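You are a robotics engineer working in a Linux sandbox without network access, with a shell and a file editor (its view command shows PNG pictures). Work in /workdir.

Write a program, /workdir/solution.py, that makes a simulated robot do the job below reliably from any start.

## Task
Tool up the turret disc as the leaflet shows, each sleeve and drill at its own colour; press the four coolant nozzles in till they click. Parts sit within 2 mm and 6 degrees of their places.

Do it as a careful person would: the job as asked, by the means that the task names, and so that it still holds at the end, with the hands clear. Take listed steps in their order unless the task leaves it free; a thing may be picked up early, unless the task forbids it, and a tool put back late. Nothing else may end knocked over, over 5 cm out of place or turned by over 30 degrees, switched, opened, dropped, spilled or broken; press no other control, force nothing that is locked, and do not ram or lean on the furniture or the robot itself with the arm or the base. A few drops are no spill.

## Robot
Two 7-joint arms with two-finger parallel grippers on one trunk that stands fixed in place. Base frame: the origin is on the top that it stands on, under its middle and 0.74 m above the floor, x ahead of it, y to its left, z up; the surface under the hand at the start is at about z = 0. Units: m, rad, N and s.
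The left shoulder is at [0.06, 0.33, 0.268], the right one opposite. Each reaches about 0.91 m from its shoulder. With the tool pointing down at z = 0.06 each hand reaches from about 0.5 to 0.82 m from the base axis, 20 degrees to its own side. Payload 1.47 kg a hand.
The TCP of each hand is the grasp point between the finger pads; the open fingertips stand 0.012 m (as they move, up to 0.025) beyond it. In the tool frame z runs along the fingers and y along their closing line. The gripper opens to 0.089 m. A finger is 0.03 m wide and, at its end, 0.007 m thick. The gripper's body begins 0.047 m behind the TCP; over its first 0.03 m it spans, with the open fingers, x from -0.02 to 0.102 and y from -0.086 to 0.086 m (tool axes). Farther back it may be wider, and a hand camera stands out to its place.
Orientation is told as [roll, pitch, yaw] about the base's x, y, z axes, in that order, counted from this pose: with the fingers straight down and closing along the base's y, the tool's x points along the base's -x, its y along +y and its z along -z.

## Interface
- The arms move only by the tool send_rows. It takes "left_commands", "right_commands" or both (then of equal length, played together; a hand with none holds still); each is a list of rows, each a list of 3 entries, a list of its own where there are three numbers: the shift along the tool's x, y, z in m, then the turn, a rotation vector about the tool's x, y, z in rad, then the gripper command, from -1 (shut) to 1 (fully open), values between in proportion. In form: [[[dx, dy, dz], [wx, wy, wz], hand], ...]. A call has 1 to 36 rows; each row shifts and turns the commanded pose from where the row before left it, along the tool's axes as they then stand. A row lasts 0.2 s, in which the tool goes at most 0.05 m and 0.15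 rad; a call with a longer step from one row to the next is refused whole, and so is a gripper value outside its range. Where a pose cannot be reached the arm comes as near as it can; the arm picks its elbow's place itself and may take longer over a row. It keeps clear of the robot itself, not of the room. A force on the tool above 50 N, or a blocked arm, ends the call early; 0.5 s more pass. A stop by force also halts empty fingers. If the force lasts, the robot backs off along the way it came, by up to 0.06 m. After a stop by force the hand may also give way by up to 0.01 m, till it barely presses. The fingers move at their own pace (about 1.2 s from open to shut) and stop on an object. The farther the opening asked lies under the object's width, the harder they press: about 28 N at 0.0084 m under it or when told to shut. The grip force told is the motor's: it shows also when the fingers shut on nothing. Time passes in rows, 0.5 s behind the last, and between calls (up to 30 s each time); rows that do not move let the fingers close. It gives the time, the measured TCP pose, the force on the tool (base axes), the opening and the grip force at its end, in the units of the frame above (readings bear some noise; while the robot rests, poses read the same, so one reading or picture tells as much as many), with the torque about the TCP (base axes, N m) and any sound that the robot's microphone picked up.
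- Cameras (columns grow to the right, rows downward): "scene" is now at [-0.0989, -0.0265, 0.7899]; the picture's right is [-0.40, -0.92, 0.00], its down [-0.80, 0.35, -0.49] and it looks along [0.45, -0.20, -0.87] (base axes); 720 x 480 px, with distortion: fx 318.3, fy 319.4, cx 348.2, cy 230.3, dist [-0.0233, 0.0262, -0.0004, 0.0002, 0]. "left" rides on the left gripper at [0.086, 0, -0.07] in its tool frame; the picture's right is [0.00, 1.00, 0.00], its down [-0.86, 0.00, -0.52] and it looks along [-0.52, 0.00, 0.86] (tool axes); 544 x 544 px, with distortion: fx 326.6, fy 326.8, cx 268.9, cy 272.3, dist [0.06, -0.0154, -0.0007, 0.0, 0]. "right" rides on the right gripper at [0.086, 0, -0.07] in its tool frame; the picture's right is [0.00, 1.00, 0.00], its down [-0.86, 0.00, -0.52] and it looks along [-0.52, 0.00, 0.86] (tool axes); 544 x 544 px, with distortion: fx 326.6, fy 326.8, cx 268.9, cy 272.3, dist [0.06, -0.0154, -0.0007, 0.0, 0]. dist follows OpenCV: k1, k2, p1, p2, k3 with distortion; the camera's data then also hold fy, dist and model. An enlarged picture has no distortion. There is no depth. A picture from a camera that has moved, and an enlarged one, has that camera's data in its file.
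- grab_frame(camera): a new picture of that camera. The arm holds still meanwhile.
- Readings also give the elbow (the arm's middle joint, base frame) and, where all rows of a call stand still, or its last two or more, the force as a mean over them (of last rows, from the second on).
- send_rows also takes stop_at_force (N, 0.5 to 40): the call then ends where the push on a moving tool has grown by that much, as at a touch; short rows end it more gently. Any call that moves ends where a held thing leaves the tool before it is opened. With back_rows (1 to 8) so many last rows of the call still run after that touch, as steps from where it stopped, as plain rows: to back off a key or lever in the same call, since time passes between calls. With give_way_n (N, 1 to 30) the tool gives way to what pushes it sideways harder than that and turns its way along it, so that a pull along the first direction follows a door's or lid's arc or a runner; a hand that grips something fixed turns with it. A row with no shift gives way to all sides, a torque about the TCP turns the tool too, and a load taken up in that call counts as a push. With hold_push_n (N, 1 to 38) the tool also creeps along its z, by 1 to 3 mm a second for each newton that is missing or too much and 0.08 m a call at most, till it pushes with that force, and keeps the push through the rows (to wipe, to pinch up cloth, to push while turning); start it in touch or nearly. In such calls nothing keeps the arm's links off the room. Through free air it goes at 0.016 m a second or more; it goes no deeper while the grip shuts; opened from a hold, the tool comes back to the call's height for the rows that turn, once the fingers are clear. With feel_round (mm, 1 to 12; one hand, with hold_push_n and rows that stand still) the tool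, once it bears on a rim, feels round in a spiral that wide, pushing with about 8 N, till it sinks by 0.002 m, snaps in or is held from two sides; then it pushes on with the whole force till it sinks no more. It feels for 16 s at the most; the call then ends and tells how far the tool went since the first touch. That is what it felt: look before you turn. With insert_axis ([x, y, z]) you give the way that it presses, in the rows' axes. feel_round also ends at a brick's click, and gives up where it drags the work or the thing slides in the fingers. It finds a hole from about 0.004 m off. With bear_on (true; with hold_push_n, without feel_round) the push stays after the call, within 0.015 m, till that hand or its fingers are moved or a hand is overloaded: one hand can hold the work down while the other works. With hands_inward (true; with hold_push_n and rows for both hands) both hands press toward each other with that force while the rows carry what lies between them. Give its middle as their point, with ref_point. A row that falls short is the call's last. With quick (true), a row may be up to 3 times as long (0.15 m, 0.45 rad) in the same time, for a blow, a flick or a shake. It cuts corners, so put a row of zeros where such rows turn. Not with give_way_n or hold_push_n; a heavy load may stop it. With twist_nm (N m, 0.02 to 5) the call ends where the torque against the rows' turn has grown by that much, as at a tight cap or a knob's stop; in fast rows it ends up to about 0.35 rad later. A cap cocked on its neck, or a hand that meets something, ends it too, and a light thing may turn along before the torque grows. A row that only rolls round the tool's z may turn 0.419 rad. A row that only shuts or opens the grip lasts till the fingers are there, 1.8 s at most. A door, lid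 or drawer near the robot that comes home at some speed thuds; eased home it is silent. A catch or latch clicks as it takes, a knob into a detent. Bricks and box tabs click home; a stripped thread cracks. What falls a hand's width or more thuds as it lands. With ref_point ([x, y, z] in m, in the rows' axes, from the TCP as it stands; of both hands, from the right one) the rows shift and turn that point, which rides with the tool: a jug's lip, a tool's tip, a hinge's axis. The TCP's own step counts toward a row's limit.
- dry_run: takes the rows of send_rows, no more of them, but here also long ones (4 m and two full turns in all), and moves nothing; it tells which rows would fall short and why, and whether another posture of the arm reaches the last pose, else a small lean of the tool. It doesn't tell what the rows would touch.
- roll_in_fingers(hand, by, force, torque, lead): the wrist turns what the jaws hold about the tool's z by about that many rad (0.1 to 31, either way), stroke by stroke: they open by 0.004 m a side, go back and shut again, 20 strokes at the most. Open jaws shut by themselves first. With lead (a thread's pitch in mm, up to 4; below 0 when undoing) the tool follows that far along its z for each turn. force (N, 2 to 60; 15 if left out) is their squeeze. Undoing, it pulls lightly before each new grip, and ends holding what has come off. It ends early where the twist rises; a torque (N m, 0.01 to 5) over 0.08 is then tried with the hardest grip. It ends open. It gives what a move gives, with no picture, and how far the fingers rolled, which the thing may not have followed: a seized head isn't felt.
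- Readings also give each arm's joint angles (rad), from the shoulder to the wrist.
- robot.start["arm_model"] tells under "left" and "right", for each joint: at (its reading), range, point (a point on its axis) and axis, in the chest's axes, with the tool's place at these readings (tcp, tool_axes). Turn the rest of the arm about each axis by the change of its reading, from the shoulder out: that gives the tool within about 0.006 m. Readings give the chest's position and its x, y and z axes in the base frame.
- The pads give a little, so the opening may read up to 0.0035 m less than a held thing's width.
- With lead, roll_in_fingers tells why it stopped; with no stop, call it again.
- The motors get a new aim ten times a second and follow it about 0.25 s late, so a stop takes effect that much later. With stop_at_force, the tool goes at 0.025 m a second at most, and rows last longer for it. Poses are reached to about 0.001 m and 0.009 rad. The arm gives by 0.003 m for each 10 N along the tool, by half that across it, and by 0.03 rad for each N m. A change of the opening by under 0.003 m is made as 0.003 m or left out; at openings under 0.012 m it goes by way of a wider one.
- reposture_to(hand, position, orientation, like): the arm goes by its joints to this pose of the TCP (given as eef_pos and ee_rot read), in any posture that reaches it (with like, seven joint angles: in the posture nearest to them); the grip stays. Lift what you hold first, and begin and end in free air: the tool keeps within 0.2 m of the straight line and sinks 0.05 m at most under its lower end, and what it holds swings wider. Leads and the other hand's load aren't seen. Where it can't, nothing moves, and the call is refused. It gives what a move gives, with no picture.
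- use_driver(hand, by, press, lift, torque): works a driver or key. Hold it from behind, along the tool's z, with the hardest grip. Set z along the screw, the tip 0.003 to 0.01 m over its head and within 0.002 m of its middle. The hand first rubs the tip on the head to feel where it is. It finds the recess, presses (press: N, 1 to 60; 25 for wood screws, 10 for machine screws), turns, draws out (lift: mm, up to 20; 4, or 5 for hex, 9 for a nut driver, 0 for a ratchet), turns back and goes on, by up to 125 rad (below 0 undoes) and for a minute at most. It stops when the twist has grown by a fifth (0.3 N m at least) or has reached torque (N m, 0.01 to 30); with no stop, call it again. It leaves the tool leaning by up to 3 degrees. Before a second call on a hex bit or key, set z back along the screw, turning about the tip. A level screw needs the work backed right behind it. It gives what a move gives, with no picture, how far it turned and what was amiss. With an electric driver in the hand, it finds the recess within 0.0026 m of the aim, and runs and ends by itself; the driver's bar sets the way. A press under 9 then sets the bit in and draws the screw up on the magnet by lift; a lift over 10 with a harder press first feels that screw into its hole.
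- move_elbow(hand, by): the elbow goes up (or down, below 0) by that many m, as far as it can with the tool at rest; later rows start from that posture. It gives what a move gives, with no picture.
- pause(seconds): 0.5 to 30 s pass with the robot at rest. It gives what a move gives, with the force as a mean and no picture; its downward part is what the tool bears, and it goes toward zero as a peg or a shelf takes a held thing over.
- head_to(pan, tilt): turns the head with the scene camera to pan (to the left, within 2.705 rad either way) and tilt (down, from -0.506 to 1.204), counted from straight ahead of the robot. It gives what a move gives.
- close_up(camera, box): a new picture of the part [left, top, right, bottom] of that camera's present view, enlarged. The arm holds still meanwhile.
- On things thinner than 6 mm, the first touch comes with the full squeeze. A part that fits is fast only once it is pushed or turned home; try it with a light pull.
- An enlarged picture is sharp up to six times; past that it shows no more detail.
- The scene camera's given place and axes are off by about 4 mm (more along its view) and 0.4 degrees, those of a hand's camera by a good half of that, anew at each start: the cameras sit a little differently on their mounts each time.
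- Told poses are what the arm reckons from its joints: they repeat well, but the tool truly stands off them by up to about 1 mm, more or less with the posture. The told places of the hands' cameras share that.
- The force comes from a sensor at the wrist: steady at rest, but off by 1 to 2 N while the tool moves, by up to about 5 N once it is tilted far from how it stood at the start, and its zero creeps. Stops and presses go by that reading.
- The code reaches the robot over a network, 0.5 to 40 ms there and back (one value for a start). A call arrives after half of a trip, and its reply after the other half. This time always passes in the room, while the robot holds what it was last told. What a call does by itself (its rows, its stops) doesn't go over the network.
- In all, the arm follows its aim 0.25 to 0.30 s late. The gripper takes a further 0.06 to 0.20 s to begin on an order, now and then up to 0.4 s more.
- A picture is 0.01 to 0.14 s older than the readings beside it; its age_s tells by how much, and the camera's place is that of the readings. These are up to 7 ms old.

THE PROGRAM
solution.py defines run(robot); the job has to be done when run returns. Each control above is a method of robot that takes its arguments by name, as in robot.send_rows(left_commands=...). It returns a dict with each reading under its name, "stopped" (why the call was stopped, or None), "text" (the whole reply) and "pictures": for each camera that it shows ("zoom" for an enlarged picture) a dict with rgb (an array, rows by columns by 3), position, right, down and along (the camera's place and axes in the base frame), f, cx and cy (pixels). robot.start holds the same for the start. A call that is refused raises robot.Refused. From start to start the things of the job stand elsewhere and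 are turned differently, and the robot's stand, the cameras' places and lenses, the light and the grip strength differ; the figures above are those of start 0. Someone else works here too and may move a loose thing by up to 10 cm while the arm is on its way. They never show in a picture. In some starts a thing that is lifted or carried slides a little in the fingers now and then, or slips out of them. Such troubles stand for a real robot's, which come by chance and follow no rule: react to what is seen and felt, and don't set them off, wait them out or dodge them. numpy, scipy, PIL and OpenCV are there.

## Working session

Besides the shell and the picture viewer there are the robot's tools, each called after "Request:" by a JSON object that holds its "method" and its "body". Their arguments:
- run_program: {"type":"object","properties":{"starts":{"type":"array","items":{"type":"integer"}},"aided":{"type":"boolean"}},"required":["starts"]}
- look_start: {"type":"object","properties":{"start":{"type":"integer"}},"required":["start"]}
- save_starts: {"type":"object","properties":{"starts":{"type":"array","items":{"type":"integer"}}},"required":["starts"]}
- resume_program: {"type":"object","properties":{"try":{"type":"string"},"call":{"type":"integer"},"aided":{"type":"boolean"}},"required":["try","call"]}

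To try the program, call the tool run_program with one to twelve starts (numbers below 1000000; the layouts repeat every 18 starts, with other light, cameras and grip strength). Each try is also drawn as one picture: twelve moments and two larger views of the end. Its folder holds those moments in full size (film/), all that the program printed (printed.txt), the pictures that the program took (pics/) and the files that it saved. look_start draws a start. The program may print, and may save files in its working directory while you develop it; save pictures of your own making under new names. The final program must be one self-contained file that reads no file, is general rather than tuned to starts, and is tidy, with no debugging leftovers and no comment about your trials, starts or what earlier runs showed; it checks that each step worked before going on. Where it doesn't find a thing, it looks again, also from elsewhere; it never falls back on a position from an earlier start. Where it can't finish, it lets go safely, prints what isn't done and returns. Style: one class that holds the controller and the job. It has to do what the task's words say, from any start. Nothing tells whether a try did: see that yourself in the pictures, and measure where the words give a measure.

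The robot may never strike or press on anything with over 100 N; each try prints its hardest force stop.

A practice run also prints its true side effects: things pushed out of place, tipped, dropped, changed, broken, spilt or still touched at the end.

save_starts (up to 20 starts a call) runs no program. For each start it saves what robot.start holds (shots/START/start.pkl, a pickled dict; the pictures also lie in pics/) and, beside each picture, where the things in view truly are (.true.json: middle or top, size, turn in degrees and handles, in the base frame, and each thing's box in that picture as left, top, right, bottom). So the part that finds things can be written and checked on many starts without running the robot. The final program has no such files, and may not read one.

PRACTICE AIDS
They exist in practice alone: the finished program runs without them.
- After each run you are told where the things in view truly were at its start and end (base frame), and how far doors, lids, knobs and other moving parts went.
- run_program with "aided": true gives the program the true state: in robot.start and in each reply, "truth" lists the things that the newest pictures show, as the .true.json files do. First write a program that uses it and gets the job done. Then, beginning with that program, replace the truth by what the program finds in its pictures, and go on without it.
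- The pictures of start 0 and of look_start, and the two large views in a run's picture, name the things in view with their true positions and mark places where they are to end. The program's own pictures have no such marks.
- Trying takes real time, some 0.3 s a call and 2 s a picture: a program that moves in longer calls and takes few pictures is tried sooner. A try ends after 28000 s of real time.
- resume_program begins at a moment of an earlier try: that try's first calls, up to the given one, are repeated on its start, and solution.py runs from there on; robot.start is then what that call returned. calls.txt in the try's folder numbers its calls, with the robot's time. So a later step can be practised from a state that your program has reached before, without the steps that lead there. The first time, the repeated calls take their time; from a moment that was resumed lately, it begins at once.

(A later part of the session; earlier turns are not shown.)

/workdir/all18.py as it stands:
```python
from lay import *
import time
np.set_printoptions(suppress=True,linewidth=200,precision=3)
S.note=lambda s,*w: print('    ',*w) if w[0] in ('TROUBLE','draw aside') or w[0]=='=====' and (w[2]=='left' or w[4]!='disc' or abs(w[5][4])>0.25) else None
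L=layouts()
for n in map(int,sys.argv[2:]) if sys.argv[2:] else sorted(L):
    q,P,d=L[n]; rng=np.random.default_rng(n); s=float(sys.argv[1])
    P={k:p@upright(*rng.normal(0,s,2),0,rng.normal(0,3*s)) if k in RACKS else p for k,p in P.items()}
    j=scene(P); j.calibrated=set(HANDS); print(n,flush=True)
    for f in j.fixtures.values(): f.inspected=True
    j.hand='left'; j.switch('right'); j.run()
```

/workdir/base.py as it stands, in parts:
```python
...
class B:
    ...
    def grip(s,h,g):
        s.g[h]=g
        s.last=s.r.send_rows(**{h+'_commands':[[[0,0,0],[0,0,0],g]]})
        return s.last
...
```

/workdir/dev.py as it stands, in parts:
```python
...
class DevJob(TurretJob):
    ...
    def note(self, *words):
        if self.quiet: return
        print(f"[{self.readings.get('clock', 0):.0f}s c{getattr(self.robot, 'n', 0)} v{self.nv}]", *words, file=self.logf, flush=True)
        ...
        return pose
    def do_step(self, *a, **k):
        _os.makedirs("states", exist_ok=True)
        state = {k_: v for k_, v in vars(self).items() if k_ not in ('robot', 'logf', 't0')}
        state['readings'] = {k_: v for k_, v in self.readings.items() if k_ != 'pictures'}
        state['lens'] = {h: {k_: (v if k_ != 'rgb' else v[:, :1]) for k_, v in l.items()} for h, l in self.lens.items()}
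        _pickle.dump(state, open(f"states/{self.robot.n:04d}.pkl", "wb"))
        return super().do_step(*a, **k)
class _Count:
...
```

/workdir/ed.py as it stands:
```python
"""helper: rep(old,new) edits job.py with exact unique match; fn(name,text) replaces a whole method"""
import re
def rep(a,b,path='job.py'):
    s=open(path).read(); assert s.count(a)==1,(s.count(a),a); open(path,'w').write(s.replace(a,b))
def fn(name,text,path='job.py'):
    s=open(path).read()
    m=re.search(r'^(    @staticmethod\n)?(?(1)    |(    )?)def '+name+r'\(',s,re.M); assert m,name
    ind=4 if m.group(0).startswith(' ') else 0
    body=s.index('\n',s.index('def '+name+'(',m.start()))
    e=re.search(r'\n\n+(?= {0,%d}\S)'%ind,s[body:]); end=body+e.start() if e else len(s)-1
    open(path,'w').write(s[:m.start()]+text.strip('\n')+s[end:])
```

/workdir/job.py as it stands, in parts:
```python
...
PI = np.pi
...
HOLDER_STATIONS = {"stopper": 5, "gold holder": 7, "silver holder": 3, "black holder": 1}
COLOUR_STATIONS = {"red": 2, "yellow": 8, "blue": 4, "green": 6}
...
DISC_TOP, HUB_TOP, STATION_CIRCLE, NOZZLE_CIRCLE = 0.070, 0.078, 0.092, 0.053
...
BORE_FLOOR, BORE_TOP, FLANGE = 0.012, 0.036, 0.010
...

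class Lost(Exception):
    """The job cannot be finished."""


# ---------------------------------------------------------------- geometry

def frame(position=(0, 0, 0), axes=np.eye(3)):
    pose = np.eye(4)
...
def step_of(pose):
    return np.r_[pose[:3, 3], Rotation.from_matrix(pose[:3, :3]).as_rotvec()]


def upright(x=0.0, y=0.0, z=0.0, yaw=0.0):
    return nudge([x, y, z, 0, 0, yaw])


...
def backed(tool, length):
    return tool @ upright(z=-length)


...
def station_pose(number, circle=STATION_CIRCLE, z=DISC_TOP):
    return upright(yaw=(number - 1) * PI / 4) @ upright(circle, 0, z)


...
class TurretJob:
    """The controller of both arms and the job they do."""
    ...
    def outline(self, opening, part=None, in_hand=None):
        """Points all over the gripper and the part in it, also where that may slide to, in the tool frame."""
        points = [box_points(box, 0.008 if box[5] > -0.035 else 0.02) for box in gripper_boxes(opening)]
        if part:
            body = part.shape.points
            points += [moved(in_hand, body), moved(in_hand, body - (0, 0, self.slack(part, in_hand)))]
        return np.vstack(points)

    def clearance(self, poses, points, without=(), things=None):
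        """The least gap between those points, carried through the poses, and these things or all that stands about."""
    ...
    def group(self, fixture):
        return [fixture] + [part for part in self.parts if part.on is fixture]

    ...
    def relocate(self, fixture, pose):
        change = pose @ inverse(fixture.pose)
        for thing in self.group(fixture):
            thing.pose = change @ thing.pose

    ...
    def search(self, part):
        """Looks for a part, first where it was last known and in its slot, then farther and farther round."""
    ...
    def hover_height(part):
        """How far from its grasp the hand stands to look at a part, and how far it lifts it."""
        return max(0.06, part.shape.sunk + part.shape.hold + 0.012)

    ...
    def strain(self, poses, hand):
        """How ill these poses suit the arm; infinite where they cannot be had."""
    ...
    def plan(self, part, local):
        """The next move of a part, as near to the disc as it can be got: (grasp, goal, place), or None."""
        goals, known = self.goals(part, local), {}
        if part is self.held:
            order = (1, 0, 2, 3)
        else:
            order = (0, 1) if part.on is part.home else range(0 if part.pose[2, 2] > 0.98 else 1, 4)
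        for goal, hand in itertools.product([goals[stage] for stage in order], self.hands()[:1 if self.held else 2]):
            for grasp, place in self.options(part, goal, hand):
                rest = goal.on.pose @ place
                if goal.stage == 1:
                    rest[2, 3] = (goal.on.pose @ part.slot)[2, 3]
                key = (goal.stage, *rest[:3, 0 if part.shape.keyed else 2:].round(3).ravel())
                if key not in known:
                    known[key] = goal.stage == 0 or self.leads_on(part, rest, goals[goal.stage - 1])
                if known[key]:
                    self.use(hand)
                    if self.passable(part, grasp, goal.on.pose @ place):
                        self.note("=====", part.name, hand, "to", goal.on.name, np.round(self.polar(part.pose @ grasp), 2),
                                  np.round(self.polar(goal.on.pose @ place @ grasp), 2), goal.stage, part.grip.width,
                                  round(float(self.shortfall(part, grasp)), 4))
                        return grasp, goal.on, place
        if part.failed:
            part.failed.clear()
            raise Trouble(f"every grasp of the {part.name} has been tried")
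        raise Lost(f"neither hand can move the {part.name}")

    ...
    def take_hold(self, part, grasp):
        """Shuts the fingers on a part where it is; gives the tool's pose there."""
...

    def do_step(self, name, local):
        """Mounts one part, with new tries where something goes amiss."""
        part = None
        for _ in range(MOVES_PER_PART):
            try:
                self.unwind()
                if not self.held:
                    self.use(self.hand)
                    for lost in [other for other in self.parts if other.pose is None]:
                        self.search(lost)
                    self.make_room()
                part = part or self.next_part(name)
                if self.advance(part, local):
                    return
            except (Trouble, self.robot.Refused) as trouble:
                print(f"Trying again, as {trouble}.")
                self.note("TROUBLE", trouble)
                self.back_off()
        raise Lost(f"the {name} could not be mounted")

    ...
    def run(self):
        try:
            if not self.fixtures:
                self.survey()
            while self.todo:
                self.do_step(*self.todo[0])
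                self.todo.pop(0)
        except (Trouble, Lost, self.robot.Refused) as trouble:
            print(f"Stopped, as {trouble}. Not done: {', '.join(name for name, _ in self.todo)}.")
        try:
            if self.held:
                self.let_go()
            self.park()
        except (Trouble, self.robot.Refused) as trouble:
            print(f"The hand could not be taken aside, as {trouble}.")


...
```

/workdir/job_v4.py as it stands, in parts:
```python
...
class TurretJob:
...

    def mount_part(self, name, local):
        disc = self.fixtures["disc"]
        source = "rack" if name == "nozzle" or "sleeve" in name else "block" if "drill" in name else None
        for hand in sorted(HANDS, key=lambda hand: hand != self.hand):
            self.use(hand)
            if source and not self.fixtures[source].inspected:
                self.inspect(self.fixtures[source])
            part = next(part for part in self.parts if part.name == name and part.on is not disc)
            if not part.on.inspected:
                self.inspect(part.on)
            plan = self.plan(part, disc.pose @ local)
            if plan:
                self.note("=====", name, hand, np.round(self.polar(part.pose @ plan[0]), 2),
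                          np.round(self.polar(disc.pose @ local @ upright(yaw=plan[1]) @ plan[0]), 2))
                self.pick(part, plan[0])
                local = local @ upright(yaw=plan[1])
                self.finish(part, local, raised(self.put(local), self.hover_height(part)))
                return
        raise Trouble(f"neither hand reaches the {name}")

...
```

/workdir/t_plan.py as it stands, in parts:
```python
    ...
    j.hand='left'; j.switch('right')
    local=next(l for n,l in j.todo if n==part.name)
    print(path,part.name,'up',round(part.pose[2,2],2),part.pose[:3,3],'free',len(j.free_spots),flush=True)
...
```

View /workdir/v/a.png

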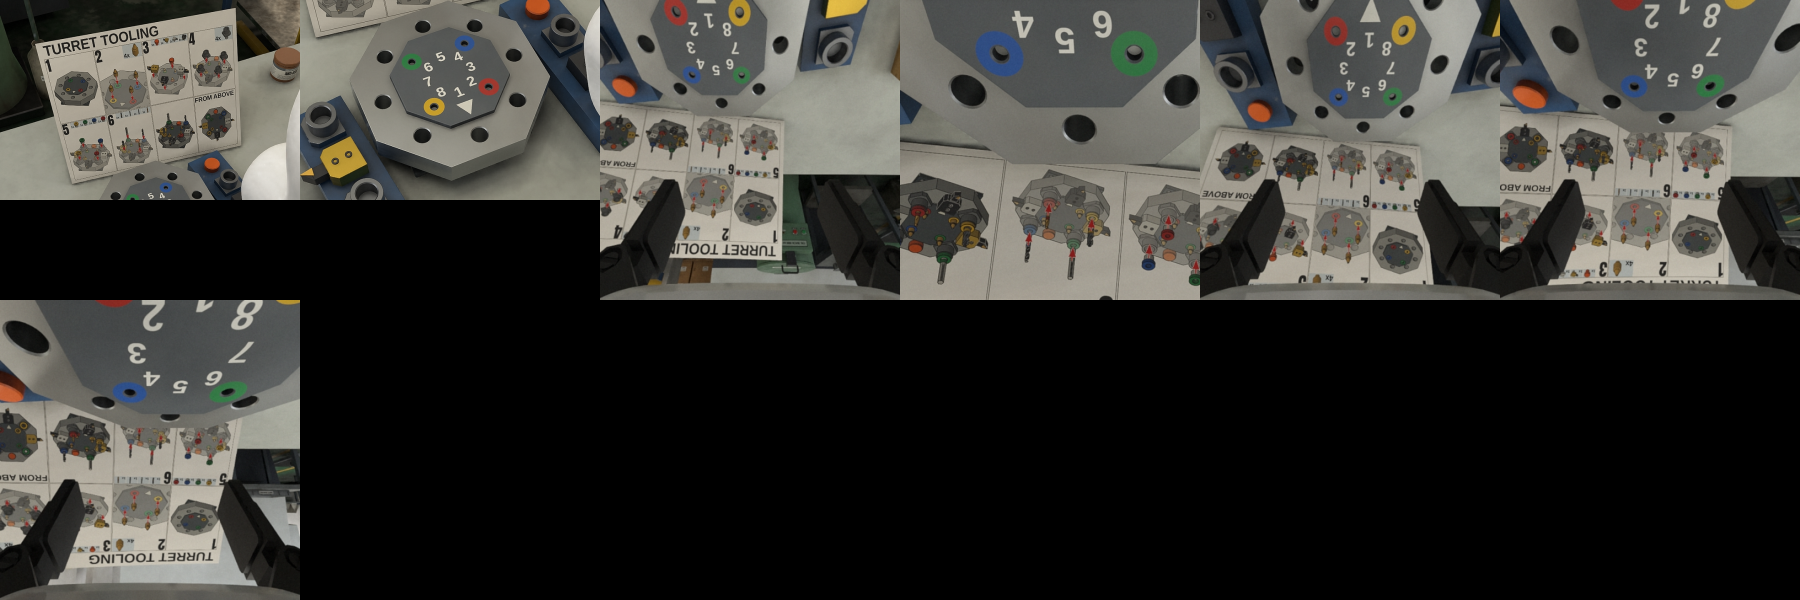

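```bash
cd /workdir; python3 - <<'EOF'
from ed import *
rep('''class Lost(Exception):
    """The job cannot be finished."""
''','''class Lost(Exception):
    """The job cannot be finished."""


class HemmedIn(Lost):
    """A part cannot be moved as things now stand round it."""
''')
rep('''        raise Lost(f"neither hand can move the {part.name}")''','''        self.parts.sort(key=lambda other: other is part)
        raise HemmedIn(f"neither hand can move the {part.name}")''')
rep('''"""The next move of a part, as near to the disc as it can be got: (grasp, goal, place), or None."""''',
    '''"""The next move of a part, as near to the disc as it can be got: grasp, fixture and place on that."""''')
rep('''    def do_step(self, name, local):''','''    def mount_part(self, name, local):''')
fn('steps','''    @staticmethod
    def steps():
        """The leaflet's steps, each a list of parts with their places on the disc."""
        colours = COLOUR_STATIONS.items()
        return [[("nozzle", station_pose(n, NOZZLE_CIRCLE, HUB_TOP)) for _, n in colours],
                [(name, station_pose(n)) for name, n in HOLDER_STATIONS.items()],
                [("boring holder", station_pose(n)) for _, n in colours],
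                [(colour + " sleeve", station_pose(n, z=DISC_TOP + BORE_TOP)) for colour, n in colours],
                [(colour + " drill", station_pose(n, z=DISC_TOP + BORE_FLOOR)) for colour, n in colours]]

    def do_step(self, step):
        """Works off one step of the leaflet; a part that is hemmed in waits till the others are away."""
        waiting = 0
        while step:
            try:
                self.mount_part(*step[0])
                step.pop(0)
                waiting = 0
            except HemmedIn:
                waiting += 1
                if self.held or waiting == len(step):
                    raise
                step.append(step.pop(0))
''')
rep('''            while self.todo:
                self.do_step(*self.todo[0])
                self.todo.pop(0)
        except (Trouble, Lost, self.robot.Refused) as trouble:
            print(f"Stopped, as {trouble}. Not done: {', '.join(name for name, _ in self.todo)}.")''','''            for step in self.todo:
                self.do_step(step)
        except (Trouble, Lost, self.robot.Refused) as trouble:
            print(f"Stopped, as {trouble}. Not done: {', '.join(name for step in self.todo for name, _ in step)}.")''')
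rep("def do_step(self, *a, **k):","def mount_part(self, *a, **k):",'dev.py')
rep("return super().do_step(*a, **k)","return super().mount_part(*a, **k)",'dev.py')
rep("local=next(l for n,l in j.todo if n==part.name)","local=next(l for st in j.todo for n,l in st if n==part.name)",'t_plan.py')
EOF
cat > tail_m.py <<'EOF'

# ---- practice only: shifts the program's belief of a rack, as if somebody had moved it meanwhile
def _take(self, part, grasp):
    rng = self.rng
    if part.on is part.home and not getattr(part, 'fooled', 0):
        part.fooled = 1
        a, d = rng.uniform(0, 2 * PI), rng.choice([0.006, 0.012, 0.028, 0.056, 0.062, 0.08, 0.1])
        if rng.random() < 0.3: a = PI / 2 * rng.choice([-1, 1])
        pose = part.home.pose @ upright(d * np.cos(a), d * np.sin(a), 0, rng.normal(0, 0.15) * (rng.random() < 0.5))
        hover = backed(pose @ inverse(part.home.pose) @ part.pose @ grasp, self.hover_height(part))
        if self.clearance([hover], self.outline(part.grip.gap)) > 0.005 and self.strain(hover, self.hand) < np.inf:
            self.note("FOOL", part.name, np.round(step_of(inverse(part.home.pose) @ pose), 3))
            self.relocate(part.home, pose)
    return TurretJob.take_hold(self, part, grasp)
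def _steps(self):
    self.rng = np.random.default_rng(int(self.robot.start['pictures']['right']['rgb'].astype(int).sum()))
    return TurretJob.steps()
DevJob.take_hold, DevJob.steps = _take, _steps
EOF
python3 all18.py 0.002 0 3 2>&1 | tail; ./build tail_m.py
```

```text
0
     draw aside boring holder gold carrier 0.0018349771346942226 [0.    0.006] 0.007341317937025811
     draw aside boring holder orange carrier 0.0010490902484061038 [ 0.001 -0.01 ] 0.01000761464854405
3
     draw aside boring holder gold carrier 4.106317392561093e-05 [0.001 0.01 ] 0.009570790476315004
```

Request:
{"method": "run_program", "body": {"starts": [0,4,6], "aided": true}}

```text
start 0: the program ran to its end; ended at 495 s after 284 calls; force stops 0; side effects: none; picture: runs/031_start0/film.png
truly, at the start (base frame, m): black roughing holder middle [0.303, -0.418, 0.035], turned -84.0 degrees; silver finishing holder middle [0.172, -0.054, 0.035], turned 97.0 degrees; gold threading holder middle [0.295, -0.039, 0.035], turned 97.0 degrees; orange blanking stopper middle [0.425, -0.388, 0.036], turned -84.0 degrees; boring holder middle [0.236, -0.062, 0.041], turned 97.0 degrees; boring holder middle [0.359, -0.046, 0.041], turned 97.0 degrees; boring holder middle [0.24, -0.412, 0.041], turned -84.0 degrees; boring holder middle [0.363, -0.398, 0.041], turned -84.0 degrees; green reducing sleeve middle [0.204, -0.543, 0.023], turned -87.0 degrees; machine reamer middle [0.224, 0.071, 0.063], turned -73.0 degrees; red reducing sleeve middle [0.26, -0.54, 0.023], turned -87.0 degrees; spotting drill middle [0.277, 0.088, 0.049], turned -73.0 degrees; yellow reducing sleeve middle [0.316, -0.536, 0.023], turned -87.0 degrees; core drill middle [0.331, 0.104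, 0.054], turned -73.0 degrees; blue reducing sleeve middle [0.148, -0.546, 0.023], turned -87.0 degrees; stub drill middle [0.384, 0.121, 0.059], turned -73.0 degrees
truly, at the end (base frame, m): silver finishing holder middle [0.172, -0.052, 0.035], turned 99.0 degrees; gold threading holder middle [0.295, -0.035, 0.035], turned 99.0 degrees; orange blanking stopper middle [0.425, -0.388, 0.036], turned -84.0 degrees; boring holder middle [0.236, -0.06, 0.041], turned 99.0 degrees; boring holder middle [0.358, -0.04, 0.041], turned 98.0 degrees; boring holder middle [0.363, -0.398, 0.041], turned -84.0 degrees; green reducing sleeve middle [0.204, -0.543, 0.023], turned -87.0 degrees; machine reamer middle [0.224, 0.071, 0.063], turned -73.0 degrees; red reducing sleeve middle [0.26, -0.54, 0.023], turned -87.0 degrees; spotting drill middle [0.277, 0.088, 0.049], turned -73.0 degrees; core drill middle [0.331, 0.104, 0.054], turned -73.0 degrees; blue reducing sleeve middle [0.148, -0.546, 0.023], turned -87.0 degrees; stub drill middle [0.384, 0.121, 0.059], turned -73.0 degrees; coolant nozzle middle [0.313, -0.257, 0.088], turned 4.0 degrees; coolant nozzle middle [0.388, -0.258, 0.088], turned -14.0 degrees; sleeve block middle [0.233, -0.565, 0.014], turned -87.0 degrees
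Trying again, as the boring holder is not where it was.
Trying again, as the nozzle is not where it was.
Trying again, as the nozzle is not where it was.
DROP nozzle [0.119 0.13  0.136]
Trying again, as the nozzle slipped out of the fingers.
Trying again, as the nozzle is not where it was.
Stopped, as neither hand can move the nozzle. Not done: nozzle, nozzle, stopper, gold holder, silver holder, black holder, boring holder, boring holder, boring holder, boring holder, red sleeve, yellow sleeve, blue sleeve, green sleeve, red drill, yellow drill, blue drill, green drill.

start 4: the program ran to its end; ended at 2277 s after 1184 calls; force stops 0; side effects: none; picture: runs/031_start4/film.png
truly, at the start (base frame, m): black roughing holder middle [0.243, -0.447, 0.035], turned -71.0 degrees; gold threading holder middle [0.34, 0.014, 0.035], turned 98.0 degrees; orange blanking stopper middle [0.355, -0.392, 0.036], turned -71.0 degrees; boring holder middle [0.403, 0.008, 0.041], turned 98.0 degrees; boring holder middle [0.18, -0.455, 0.041], turned -71.0 degrees; boring holder middle [0.297, -0.415, 0.041], turned -71.0 degrees; green reducing sleeve middle [0.342, -0.585, 0.023], turned -81.0 degrees; machine reamer middle [0.401, 0.112, 0.063], turned -81.0 degrees; red reducing sleeve middle [0.397, -0.576, 0.023], turned -81.0 degrees; spotting drill middle [0.456, 0.12, 0.049], turned -81.0 degrees; yellow reducing sleeve middle [0.453, -0.568, 0.023], turned -81.0 degrees; core drill middle [0.512, 0.129, 0.054], turned -81.0 degrees; blue reducing sleeve middle [0.287, -0.593, 0.023], turned -81.0 degrees; stub drill middle [0.567, 0.138, 0.059], turned -81.0 degrees; coolant nozzle middle [0.294, -0.642, 0.038], turned -81.0 degrees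; coolant nozzle middle [0.35, -0.634, 0.038], turned -81.0 degrees
truly, at the end (base frame, m): black roughing holder middle [0.242, -0.22, 0.065], turned 180.0 degrees; silver finishing holder middle [0.349, -0.332, 0.065], turned -92.0 degrees; gold threading holder middle [0.35, -0.11, 0.065], turned 90.0 degrees; orange blanking stopper middle [0.442, -0.22, 0.066], turned -88.0 degrees; boring holder middle [0.283, -0.287, 0.071], turned -135.0 degrees; boring holder middle [0.417, -0.287, 0.071], turned -45.0 degrees; boring holder middle [0.417, -0.153, 0.071], turned 45.0 degrees; green reducing sleeve middle [0.415, -0.156, 0.101], turned -17.0 degrees; machine reamer middle [0.415, -0.156, 0.137], turned -124.0 degrees; spotting drill middle [0.285, -0.285, 0.123], turned -150.0 degrees; core drill middle [0.285, -0.155, 0.128], turned -74.0 degrees; blue reducing sleeve middle [0.415, -0.285, 0.101], turned -11.0 degrees; stub drill middle [0.416, -0.285, 0.133], turned -105.0 degrees; coolant nozzle middle [0.388, -0.257, 0.088], turned -23.0 degrees; coolant nozzle middle [0.387, -0.183, 0.088], turned -32.0 degrees; sleeve block middle [0.373, -0.604, 0.014], turned -81.0 degrees
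Trying again, as the nozzle is not where it was.
Trying again, as the nozzle is not where it was.
Trying again, as the nozzle is not where it was.
Trying again, as the fingers did not get hold of the stopper.
Trying again, as the gold holder is not where it was.
Trying again, as the silver holder is not where it was.
Trying again, as the black holder is not where it was.
Trying again, as the boring holder is not where it was.
Trying again, as the boring holder is not where it was.
Trying again, as the boring holder is not where it was.
Trying again, as the boring holder is not where it was.
Trying again, as the red sleeve is not where it was.
Trying again, as the yellow sleeve is not where it was.
Trying again, as the blue sleeve is not where it was.
Trying again, as the green sleeve is not where it was.
Trying again, as the red drill is not where it was.
Trying again, as the red drill has moved too far in the fingers.
Trying again, as the red drill is not where it was.
Trying again, as the green drill is not where it was.

start 6: the program ran to its end; ended at 2694 s after 797 calls; force stops 0; side effects: none; picture: runs/031_start6/film.png
truly, at the start (base frame, m): black roughing holder middle [0.304, -0.407, 0.035], turned -111.0 degrees; gold threading holder middle [0.353, 0.001, 0.035], turned 101.0 degrees; boring holder middle [0.295, -0.025, 0.041], turned 101.0 degrees; boring holder middle [0.417, -0.002, 0.041], turned 101.0 degrees; boring holder middle [0.25, -0.373, 0.041], turned -111.0 degrees; boring holder middle [0.366, -0.417, 0.041], turned -111.0 degrees; green reducing sleeve middle [0.25, -0.585, 0.023], turned -119.0 degrees; red reducing sleeve middle [0.299, -0.612, 0.023], turned -119.0 degrees; spotting drill middle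 [0.361, 0.122, 0.049], turned -93.0 degrees; yellow reducing sleeve middle [0.348, -0.64, 0.023], turned -119.0 degrees; core drill middle [0.417, 0.119, 0.054], turned -93.0 degrees; blue reducing sleeve middle [0.201, -0.558, 0.023], turned -119.0 degrees; stub drill middle [0.473, 0.115, 0.059], turned -93.0 degrees; coolant nozzle middle [0.177, -0.601, 0.038], turned -119.0 degrees; coolant nozzle middle [0.226, -0.629, 0.038], turned -119.0 degrees; coolant nozzle middle [0.275, -0.656, 0.038], turned -119.0 degrees
truly, at the end (base frame, m): black roughing holder middle [0.304, -0.407, 0.035], turned -111.0 degrees; gold threading holder middle [0.349, 0.0, 0.035], turned 100.0 degrees; boring holder middle [0.412, -0.003, 0.041], turned 100.0 degrees; boring holder middle [0.25, -0.373, 0.041], turned -111.0 degrees; boring holder middle [0.366, -0.417, 0.041], turned -111.0 degrees; green reducing sleeve middle [0.25, -0.585, 0.023], turned -119.0 degrees; machine reamer middle [0.305, 0.125, 0.063], turned -93.0 degrees; red reducing sleeve middle [0.299, -0.612, 0.023], turned -119.0 degrees; spotting drill middle [0.361, 0.122, 0.049], turned -93.0 degrees; core drill middle [0.417, 0.119, 0.054], turned -93.0 degrees; blue reducing sleeve middle [0.201, -0.558, 0.023], turned -119.0 degrees; stub drill middle [0.473, 0.115, 0.059], turned -93.0 degrees; sleeve block middle [0.263, -0.62, 0.014], turned -119.0 degrees
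Trying again, as the nozzle is not where it was.
Trying again, as the nozzle is not where it was.
Trying again, as the nozzle is not where it was.
Trying again, as the fingers did not get hold of the gold holder.
Stopped, as the gold holder is nowhere to be seen. Not done: gold holder, silver holder, black holder, boring holder, boring holder, boring holder, boring holder, red sleeve, yellow sleeve, blue sleeve, green sleeve, red drill, yellow drill, blue drill, green drill.
```

```bash
cd /workdir; ./lg 031_start0 170 | grep -v " press \| fit " | sed -n 2,200p | tail -45; grep -n "spotted\|confirmed" runs/031_start0/log.txt | cut -c1-170 | tail -5
```

```text
[78s c45 v14] draw aside boring holder gold carrier 0.0005308783418588522 [0.00052904 0.009986  ] 0.010021087307356673
[78s c46 v14] FOOL boring holder [ 0.015  0.054  0.     0.     0.    -0.117]
[83s c49 v15] TROUBLE the boring holder is not where it was
[113s c70 v23] confirmed 0.31 0.79 [ 0.359 -0.049  0.04  -0.002 -0.004  1.706] 1.0
[113s c70 v23] draw aside boring holder gold carrier 0.0010696479386328242 [0.00053356 0.00998576] 0.010538809569347211
[134s c76 v24] down None [0.5 0.  0.2] [ 0.45  0.15  0.6  -0.    2.01 -1.4 ]
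[136s c77 v24] shut 0.0388 [0.5 0.  0.5] [ 0.55  0.17  0.6  -0.    2.01 -1.4 ]
[138s c78 v24] drawn None [ 0.1 -5.4  0.1] [-0.      0.0068 -0.0008]
[156s c92 v29] ===== nozzle right to disc [-1.24  0.28  0.05  5.49 -0.    0.  ] [ 0.28  0.26  0.1   5.22  0.   -0.  ] 0 0.015 0.0
[156s c92 v29] FOOL nozzle [-0.012 -0.003  0.    -0.     0.     0.   ]
[160s c95 v30] TROUBLE the nozzle is not where it was
[191s c113 v37] confirmed 0.42 0.82 [ 0.151 -0.596  0.028 -0.    -0.01  -1.52 ] 1.0
[191s c114 v37] ===== nozzle right to disc [-1.24  0.28  0.05  3.06  0.    0.  ] [ 0.28  0.26  0.1   3.12 -0.    0.  ] 0 0.015 0.0
[204s c119 v38] down None [0. 0. 0.] [-0.08 -0.31  0.1   1.99 -2.   -4.02]
[205s c120 v38] shut 0.0147 [0.2 0.  0. ] [-0.11 -0.21  0.2   1.99 -2.   -4.02]
[211s c125 v40] held 0.72 [ 0.2 -0.1  0.4  1.1  5.9  0. ]
[214s c127 v40] lower stopped in row 5 (ri [-0.6  0.2  0. ] [ 0.3  -0.1  -7.77  3.01 -3.69  4.3 ]
[223s c136 v40] proud -0.0
[230s c141 v40] lower stopped in row 5 (ri [-0.4 -0.1  0.8] [ 0.6   0.37 -0.31  0.   -2.    2.83]
[234s c146 v40] pushed True [ 0.33  0.61 -0.21  0.   -2.    2.83]
[237s c149 v41] sits 0.88 [ 0.1 -0.1  0.4  2.3  0.5  0. ]
[237s c150 v41] ===== nozzle right to disc [-1.06  0.3   0.05  2.69 -0.    0.  ] [0.53 0.29 0.1  2.87 0.   0.  ] 0 0.015 0.0
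[237s c150 v41] FOOL nozzle [ 0.    -0.028  0.     0.     0.     0.   ]
[241s c153 v42] TROUBLE the nozzle is not where it was
[276s c171 v49] confirmed 0.45 0.85 [ 0.207 -0.593  0.028  0.004 -0.003 -1.514] 1.0
[276s c172 v49] ===== nozzle right to disc [-1.06  0.3   0.05  5.45  0.   -0.  ] [ 0.53  0.29  0.1   5.49 -0.   -0.  ] 0 0.015 0.0
[286s c177 v50] down None [ 0.2 -0.6  0.3] [ 0.11 -0.04  0.29  0.    0.   -4.16]
[288s c178 v50] shut 0.0147 [ 0.4 -0.4  0.4] [ 0.11 -0.04  0.29  0.    0.   -4.16]
[291s c181 v50] DROP nozzle tool [ 0.3261 -0.4628  0.1638] home [ 0.20694034 -0.59263154  0.02760857] stopped in row 7 (right hand): the held thing left the tool; the com
[291s c181 v50] TROUBLE the nozzle slipped out of the fingers
[383s c222 v66] confirmed 0.42 0.83 [ 0.319 -0.586  0.028  0.001  0.002 -1.924] 1.0
[383s c223 v66] ===== nozzle right to disc [-0.91  0.33  0.05  5.15  0.   -0.  ] [ 0.22  0.34  0.1   5.28 -0.   -0.  ] 0 0.015 0.0
[383s c223 v66] FOOL nozzle [ 0.018  0.022 -0.    -0.     0.    -0.058]
[402s c226 v67] TROUBLE the nozzle is not where it was
[432s c244 v74] confirmed 0.44 0.85 [ 0.263 -0.589  0.028 -0.     0.001 -1.514] 1.0
[432s c245 v74] ===== nozzle right to disc [-0.91  0.33  0.05  5.22 -0.    0.  ] [ 0.22  0.34  0.1   5.28 -0.   -0.  ] 0 0.015 0.0
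[442s c250 v75] down None [ 0.  -0.3  0.7] [-0.43  0.32  0.02 -2.   -2.   -2.9 ]
[443s c251 v75] shut 0.0147 [ 0.1 -0.2  0.5] [-0.43  0.32  0.12 -2.   -2.   -2.9 ]
[449s c256 v77] held 0.8 [-0.  -0.1  0.3  2.9 -1.  -0. ]
[452s c258 v77] lower stopped in row 7 (ri [-0.4 -0.1  1.4] [-0.32  0.23 -6.27  1.04 -0.94  0.58]
[462s c268 v77] proud -1.2
[469s c273 v77] lower stopped in row 5 (ri [-0.1  0.   1.2] [-0.29 -0.12 -0.39  4.    1.99 -3.52]
[474s c278 v77] pushed True [-0.22 -0.04 -0.39  4.   -0.01 -3.52]
[476s c281 v78] sits 0.92 [  0.   -0.1   0.5 -10.    1.6   0. ]
[495s c284 v78] real time 572.1533403396606 cpu 99.295460328
117:[350s c210 v62] spotted nozzle [ 0.241 -0.463  0.05 ] -0.0 0.0 [ 0.326 -0.463  0.137 -0.002  0.005  0.807]
118:[367s c216 v64] spotted nozzle [ 0.326 -0.548  0.05 ] 0.4 0.82 [ 0.319 -0.586  0.029 -0.002 -0.001 -1.92 ]
119:[383s c222 v66] confirmed 0.42 0.83 [ 0.319 -0.586  0.028  0.001  0.002 -1.924] 1.0
127:[421s c238 v72] spotted nozzle [ 0.284 -0.607  0.05 ] 0.43 0.84 [ 0.263 -0.589  0.028  0.002 -0.    -1.514]
128:[432s c244 v74] confirmed 0.44 0.85 [ 0.263 -0.589  0.028 -0.     0.001 -1.514] 1.0
```

```bash
cd /workdir; grep -n -A22 "===== gold holder" runs/031_start6/log.txt | cut -c1-170 | head -40; grep -n -B1 -A8 "FOOL stopper" runs/031_start4/log.txt | cut -c1-170;  grep -n -A14 "FOOL red drill" runs/031_start4/log.txt | cut -c1-170
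```

```text
222:[417s c311 v62] ===== gold holder right to disc [ 0.81  0.43  0.07  0.94 -0.    0.  ] [ 0.61  0.35  0.1   0.96 -0.    0.  ] 0 0.046 0.0
223-[417s c311 v62] FOOL gold holder [-0.     0.08   0.     0.    -0.     0.071]
224-[420s c314 v63] fit gold carrier 624 0.41 [ -3.1   -1.33  -0.05  -0.13   0.62 -45.22]
225-[420s c314 v63] fit gold holder 250 0.44 [ -0.07  -0.33  -0.     0.     0.   -23.04]
226-[422s c316 v63] down stopped in row 2 (right hand): the force on the tool changed by as much as was asked; the commanded pose now lies on the row's line, as far along
227-[424s c318 v63] TROUBLE the fingers did not get hold of the gold holder
228-[429s c322 v64] fit block 797 0.59 [-3.13  4.11 -1.11 -1.45 -2.52 48.45]
229-[429s c322 v64] colours [[0.3400000035762787, 2.1700000762939453, 1.2999999523162842, 1.5299999713897705], [2.259999990463257, 0.25, 0.6299999952316284, 2.82999992370
230-[431s c325 v65] respot gold carrier [-0.029 -0.064  0.001  0.     0.    -0.314]
231-[431s c326 v66] fit gold carrier 1484 0.37 [  1.3  -15.24  -1.24   0.93   0.23 -28.47]
232-[431s c327 v67] fit gold carrier 1449 0.37 [ 19.43  -0.85  -0.26  -0.73   0.7  -19.99]
233-[441s c333 v69] spotted gold holder [ 0.279 -0.032  0.05 ] 0.06 0.43 [ 0.303 -0.022  0.066 -1.011  1.296 -0.727]
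234-[481s c339 v71] spotted gold holder [ 0.194 -0.032  0.05 ] 0.05 0.42 [ 0.28  -0.027  0.072 -1.154  0.331 -2.582]
235-[522s c345 v73] spotted gold holder [ 0.279 -0.117  0.05 ] 0.02 0.38 [ 0.262 -0.117  0.1    1.87  -1.919 -1.612]
236-[564s c351 v75] spotted gold holder [0.279 0.053 0.05 ] 0.03 0.4 [0.275 0.127 0.059 0.04  2.252 2.107]
237-[606s c357 v77] spotted gold holder [ 0.364 -0.032  0.05 ] 0.12 0.59 [ 0.411 -0.006  0.028  0.046  0.003  1.764]
238-[647s c363 v79] confirmed 0.1 0.54 [ 0.408 -0.004  0.029  0.007  0.05   0.186] 1.0
239-[670s c369 v81] spotted gold holder [ 0.194 -0.117  0.05 ] 0.01 0.37 [ 0.258 -0.124  0.093 -0.2   -0.51  -0.761]
240-[711s c375 v83] spotted gold holder [0.194 0.053 0.05 ] 0.03 0.44 [ 0.28  -0.033  0.046 -0.214 -0.124  1.781]
241-[754s c381 v85] spotted gold holder [ 0.364 -0.117  0.11 ] 0.07 0.45 [ 0.314 -0.046  0.078 -0.668  0.841  1.716]
242-[796s c387 v87] spotted gold holder [0.364 0.053 0.05 ] 0.11 0.56 [ 0.415 -0.01   0.032 -0.162  0.062  1.755]
243-[836s c393 v89] confirmed 0.08 0.51 [ 0.41  -0.006  0.028  0.087  0.032  1.753] 1.0
244-[862s c402 v92] spotted gold holder [ 0.279 -0.202  0.11 ] 0.0 0.44 [ 0.285 -0.026  0.029  0.077 -0.127  1.939]
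173-[382s c263 v58] ===== stopper right to disc [-0.21  0.3   0.07  3.68  0.   -0.  ] [ 0.28  0.4   0.1   2.86 -0.   -0.  ] 0 0.034 0.0
174:[382s c263 v58] FOOL stopper [ 0.   -0.08  0.    0.   -0.   -0.  ]
175-[388s c266 v59] fit orange carrier 376 0.37 [-1.18 -0.8   1.71 -0.46 -0.45 -5.01]
176-[388s c266 v59] fit stopper 185 0.33 [ 0.04 -0.12  0.    0.   -0.   -0.  ]
177-[391s c268 v59] down stopped in row 5 (right hand): the force on the tool changed by as much as was asked; the commanded pose now lies on the row's line, as far along
178-[392s c270 v59] TROUBLE the fingers did not get hold of the stopper
179-[398s c274 v60] respot orange carrier [ 0.018  0.018 -0.002 -0.     0.    -0.105]
180-[398s c275 v61] fit orange carrier 1471 0.22 [ 0.36 18.09 -3.07 -0.63 -1.59  9.55]
181-[398s c276 v62] fit orange carrier 1473 0.23 [-18.25  -2.31  -2.38   0.62  -1.11 111.82]
182-[402s c279 v63] respot orange carrier [ 0.012  0.019 -0.002 -0.     0.    -0.105]
499:[1457s c815 v228] FOOL red drill [ 0.051 -0.022  0.     0.    -0.    -0.311]
500-[1462s c818 v229] fit block 431 0.06 [  4.95   2.59   0.27   0.04   0.1  -18.82]
501-[1462s c818 v229] TROUBLE the red drill is not where it was
502-[1469s c821 v229] unwound [-1.422, -0.565, 1.979, 1.639, 0.538, 1.3, -2.007] [0.789, -0.222, 0.019, 1.723, 0.007, 1.639, -1.658] None
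503-[1478s c825 v230] respot block [-0.042  0.007 -0.    -0.    -0.     0.314]
504-[1478s c826 v231] fit block 623 0.23 [-18.04  11.57   0.04  -0.22   0.3  -73.74]
505-[1478s c827 v232] fit block 676 0.92 [-13.32   2.26  -0.23  -1.21  -3.67  -3.94]
506-[1481s c830 v233] respot gold carrier [-0.014  0.002 -0.     0.    -0.     0.   ]
507-[1481s c831 v234] fit gold carrier 340 0.99 [-0.57 -0.38 -0.92 -0.45  4.57 -1.39]
508-[1481s c832 v235] fit gold carrier 340 1.0 [13.48 -2.31 -0.44 -0.74  4.66 -2.35]
509-[1490s c838 v237] spotted red drill [0.443 0.074 0.05 ] 0.43 0.75 [ 0.456  0.12   0.083 -0.604 -3.077 -0.012]
510-[1531s c844 v239] confirmed 0.06 0.45 [ 0.452  0.119  0.016 -0.175 -0.041  2.747] 0.99
511-[1547s c850 v241] spotted red drill [0.457 0.12  0.05 ] 0.37 0.74 [ 0.454  0.123  0.038  0.032  0.084 -0.713]
512-[1583s c856 v243] confirmed 0.14 0.61 [ 0.436  0.118  0.008 -0.172  0.372 -0.718] 0.92
513-[1583s c857 v243] ===== red drill right to block [ 0.84  0.6   0.08  5.51  0.19 -0.  ] [ 0.85  0.6   0.08  2.98 -0.21  0.  ] 1 0.01 0.0
```

```bash
cd /workdir; cat > t_agree.py <<'EOF'
import glob,re,collections,sys,numpy as np
S=collections.defaultdict(list)
for f in [f for a in sys.argv[1:] for f in glob.glob(f'runs/{a}*/log.txt')]:
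    L=open(f).read().split('\n')
    for i,l in enumerate(L):
        m=re.search(r'\] fit (.*?) (\d+) ([\d.]+) \[',l)
        if not m: continue
        nxt=[x.split('] ',1)[-1].split(' ')[0] for x in L[i+1:i+4]]
        name=m.group(1); fix=name in ('disc','rack','block') or 'carrier' in name
        if not fix and 'sleeve' in name: name='sleeve'
        if fix: kind={'down':'pick','held':'put','sits':'sits'}.get(nxt[1],'wide') if nxt[0]=='fit' else 'wide'
        else: kind={'down':'pick','held':'held','sits':'sits'}.get(nxt[0],'other')
        S[kind,name].append((float(m.group(3)),int(m.group(2))))
for k in sorted(S):
    a=np.array(S[k]); print(k,len(a),np.round(np.percentile(a[:,0],[0,5,50]),2),'n',np.percentile(a[:,1],[0,50]).astype(int))
EOF
python3 t_agree.py 026 027 028 030
```

```text
('held', 'black holder') 18 [0.49 0.51 0.71] n [207 232]
('held', 'blue drill') 15 [0.73 0.76 0.87] n [168 172]
('held', 'boring holder') 63 [0.66 0.76 0.87] n [299 322]
('held', 'gold holder') 18 [0.15 0.37 0.78] n [165 230]
('held', 'green drill') 22 [0.88 0.91 0.94] n [ 96 212]
('held', 'nozzle') 72 [0.28 0.7  0.78] n [ 98 111]
('held', 'red drill') 18 [0.9  0.91 0.98] n [31 99]
('held', 'silver holder') 17 [0.3  0.4  0.72] n [204 220]
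('held', 'sleeve') 67 [0.86 0.88 0.92] n [198 231]
('held', 'stopper') 17 [0.79 0.81 0.84] n [168 174]
('held', 'yellow drill') 18 [0.88 0.91 0.98] n [ 81 180]
('other', 'black holder') 49 [0.11 0.13 0.28] n [202 221]
('other', 'boring holder') 28 [0.12 0.16 0.22] n [290 329]
('other', 'gold holder') 24 [0.16 0.18 0.41] n [209 222]
('other', 'nozzle') 55 [0.17 0.22 0.3 ] n [105 112]
('other', 'silver holder') 27 [0.15 0.16 0.3 ] n [218 220]
('pick', 'black holder') 17 [0.56 0.58 0.65] n [250 250]
('pick', 'block') 60 [0.84 0.85 0.92] n [240 272]
('pick', 'blue drill') 15 [0.84 0.86 0.92] n [120 121]
('pick', 'boring holder') 76 [0.74 0.77 0.84] n [379 422]
('pick', 'gold carrier') 76 [0.57 0.6  0.76] n [475 532]
('pick', 'gold holder') 17 [0.49 0.51 0.62] n [250 250]
('pick', 'green drill') 15 [0.74 0.78 0.88] n [104 133]
('pick', 'nozzle') 68 [0.78 0.82 0.88] n [163 164]
('pick', 'orange carrier') 68 [0.55 0.59 0.77] n [382 528]
('pick', 'rack') 130 [0.61 0.73 0.81] n [302 545]
('pick', 'red drill') 15 [0.84 0.84 0.88] n [106 107]
('pick', 'silver holder') 17 [0.55 0.57 0.78] n [250 270]
('pick', 'sleeve') 62 [0.81 0.82 0.87] n [235 248]
('pick', 'stopper') 17 [0.74 0.8  0.88] n [185 186]
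('pick', 'yellow drill') 15 [0.9  0.9  0.94] n [145 145]
('put', 'disc') 291 [0.55 0.65 0.76] n [128 707]
('sits', 'black holder') 16 [0.77 0.78 0.84] n [212 212]
('sits', 'blue drill') 15 [0.81 0.82 0.85] n [108 109]
('sits', 'boring holder') 66 [0.79 0.8  0.86] n [378 422]
('sits', 'disc') 345 [0.5  0.59 0.72] n [445 861]
('sits', 'gold holder') 17 [0.73 0.75 0.82] n [211 212]
('sits', 'green drill') 24 [0.88 0.88 0.92] n [106 124]
('sits', 'nozzle') 80 [0.54 0.8  0.88] n [162 164]
('sits', 'red drill') 16 [0.79 0.8  0.85] n [96 97]
('sits', 'silver holder') 17 [0.68 0.68 0.79] n [212 270]
('sits', 'sleeve') 60 [0.82 0.83 0.89] n [235 248]
('sits', 'stopper') 17 [0.86 0.87 0.91] n [185 185]
('sits', 'yellow drill') 17 [0.84 0.89 0.96] n [135 136]
('wide', 'block') 21 [0.55 0.55 0.61] n [773 797]
('wide', 'disc') 207 [0.59 0.71 0.84] n [ 129 1704]
('wide', 'gold carrier') 30 [0.76 0.76 0.85] n [ 278 1718]
('wide', 'orange carrier') 24 [0.26 0.7  0.81] n [ 525 1662]
('wide', 'rack') 19 [0.81 0.81 0.83] n [1092 1985]
```

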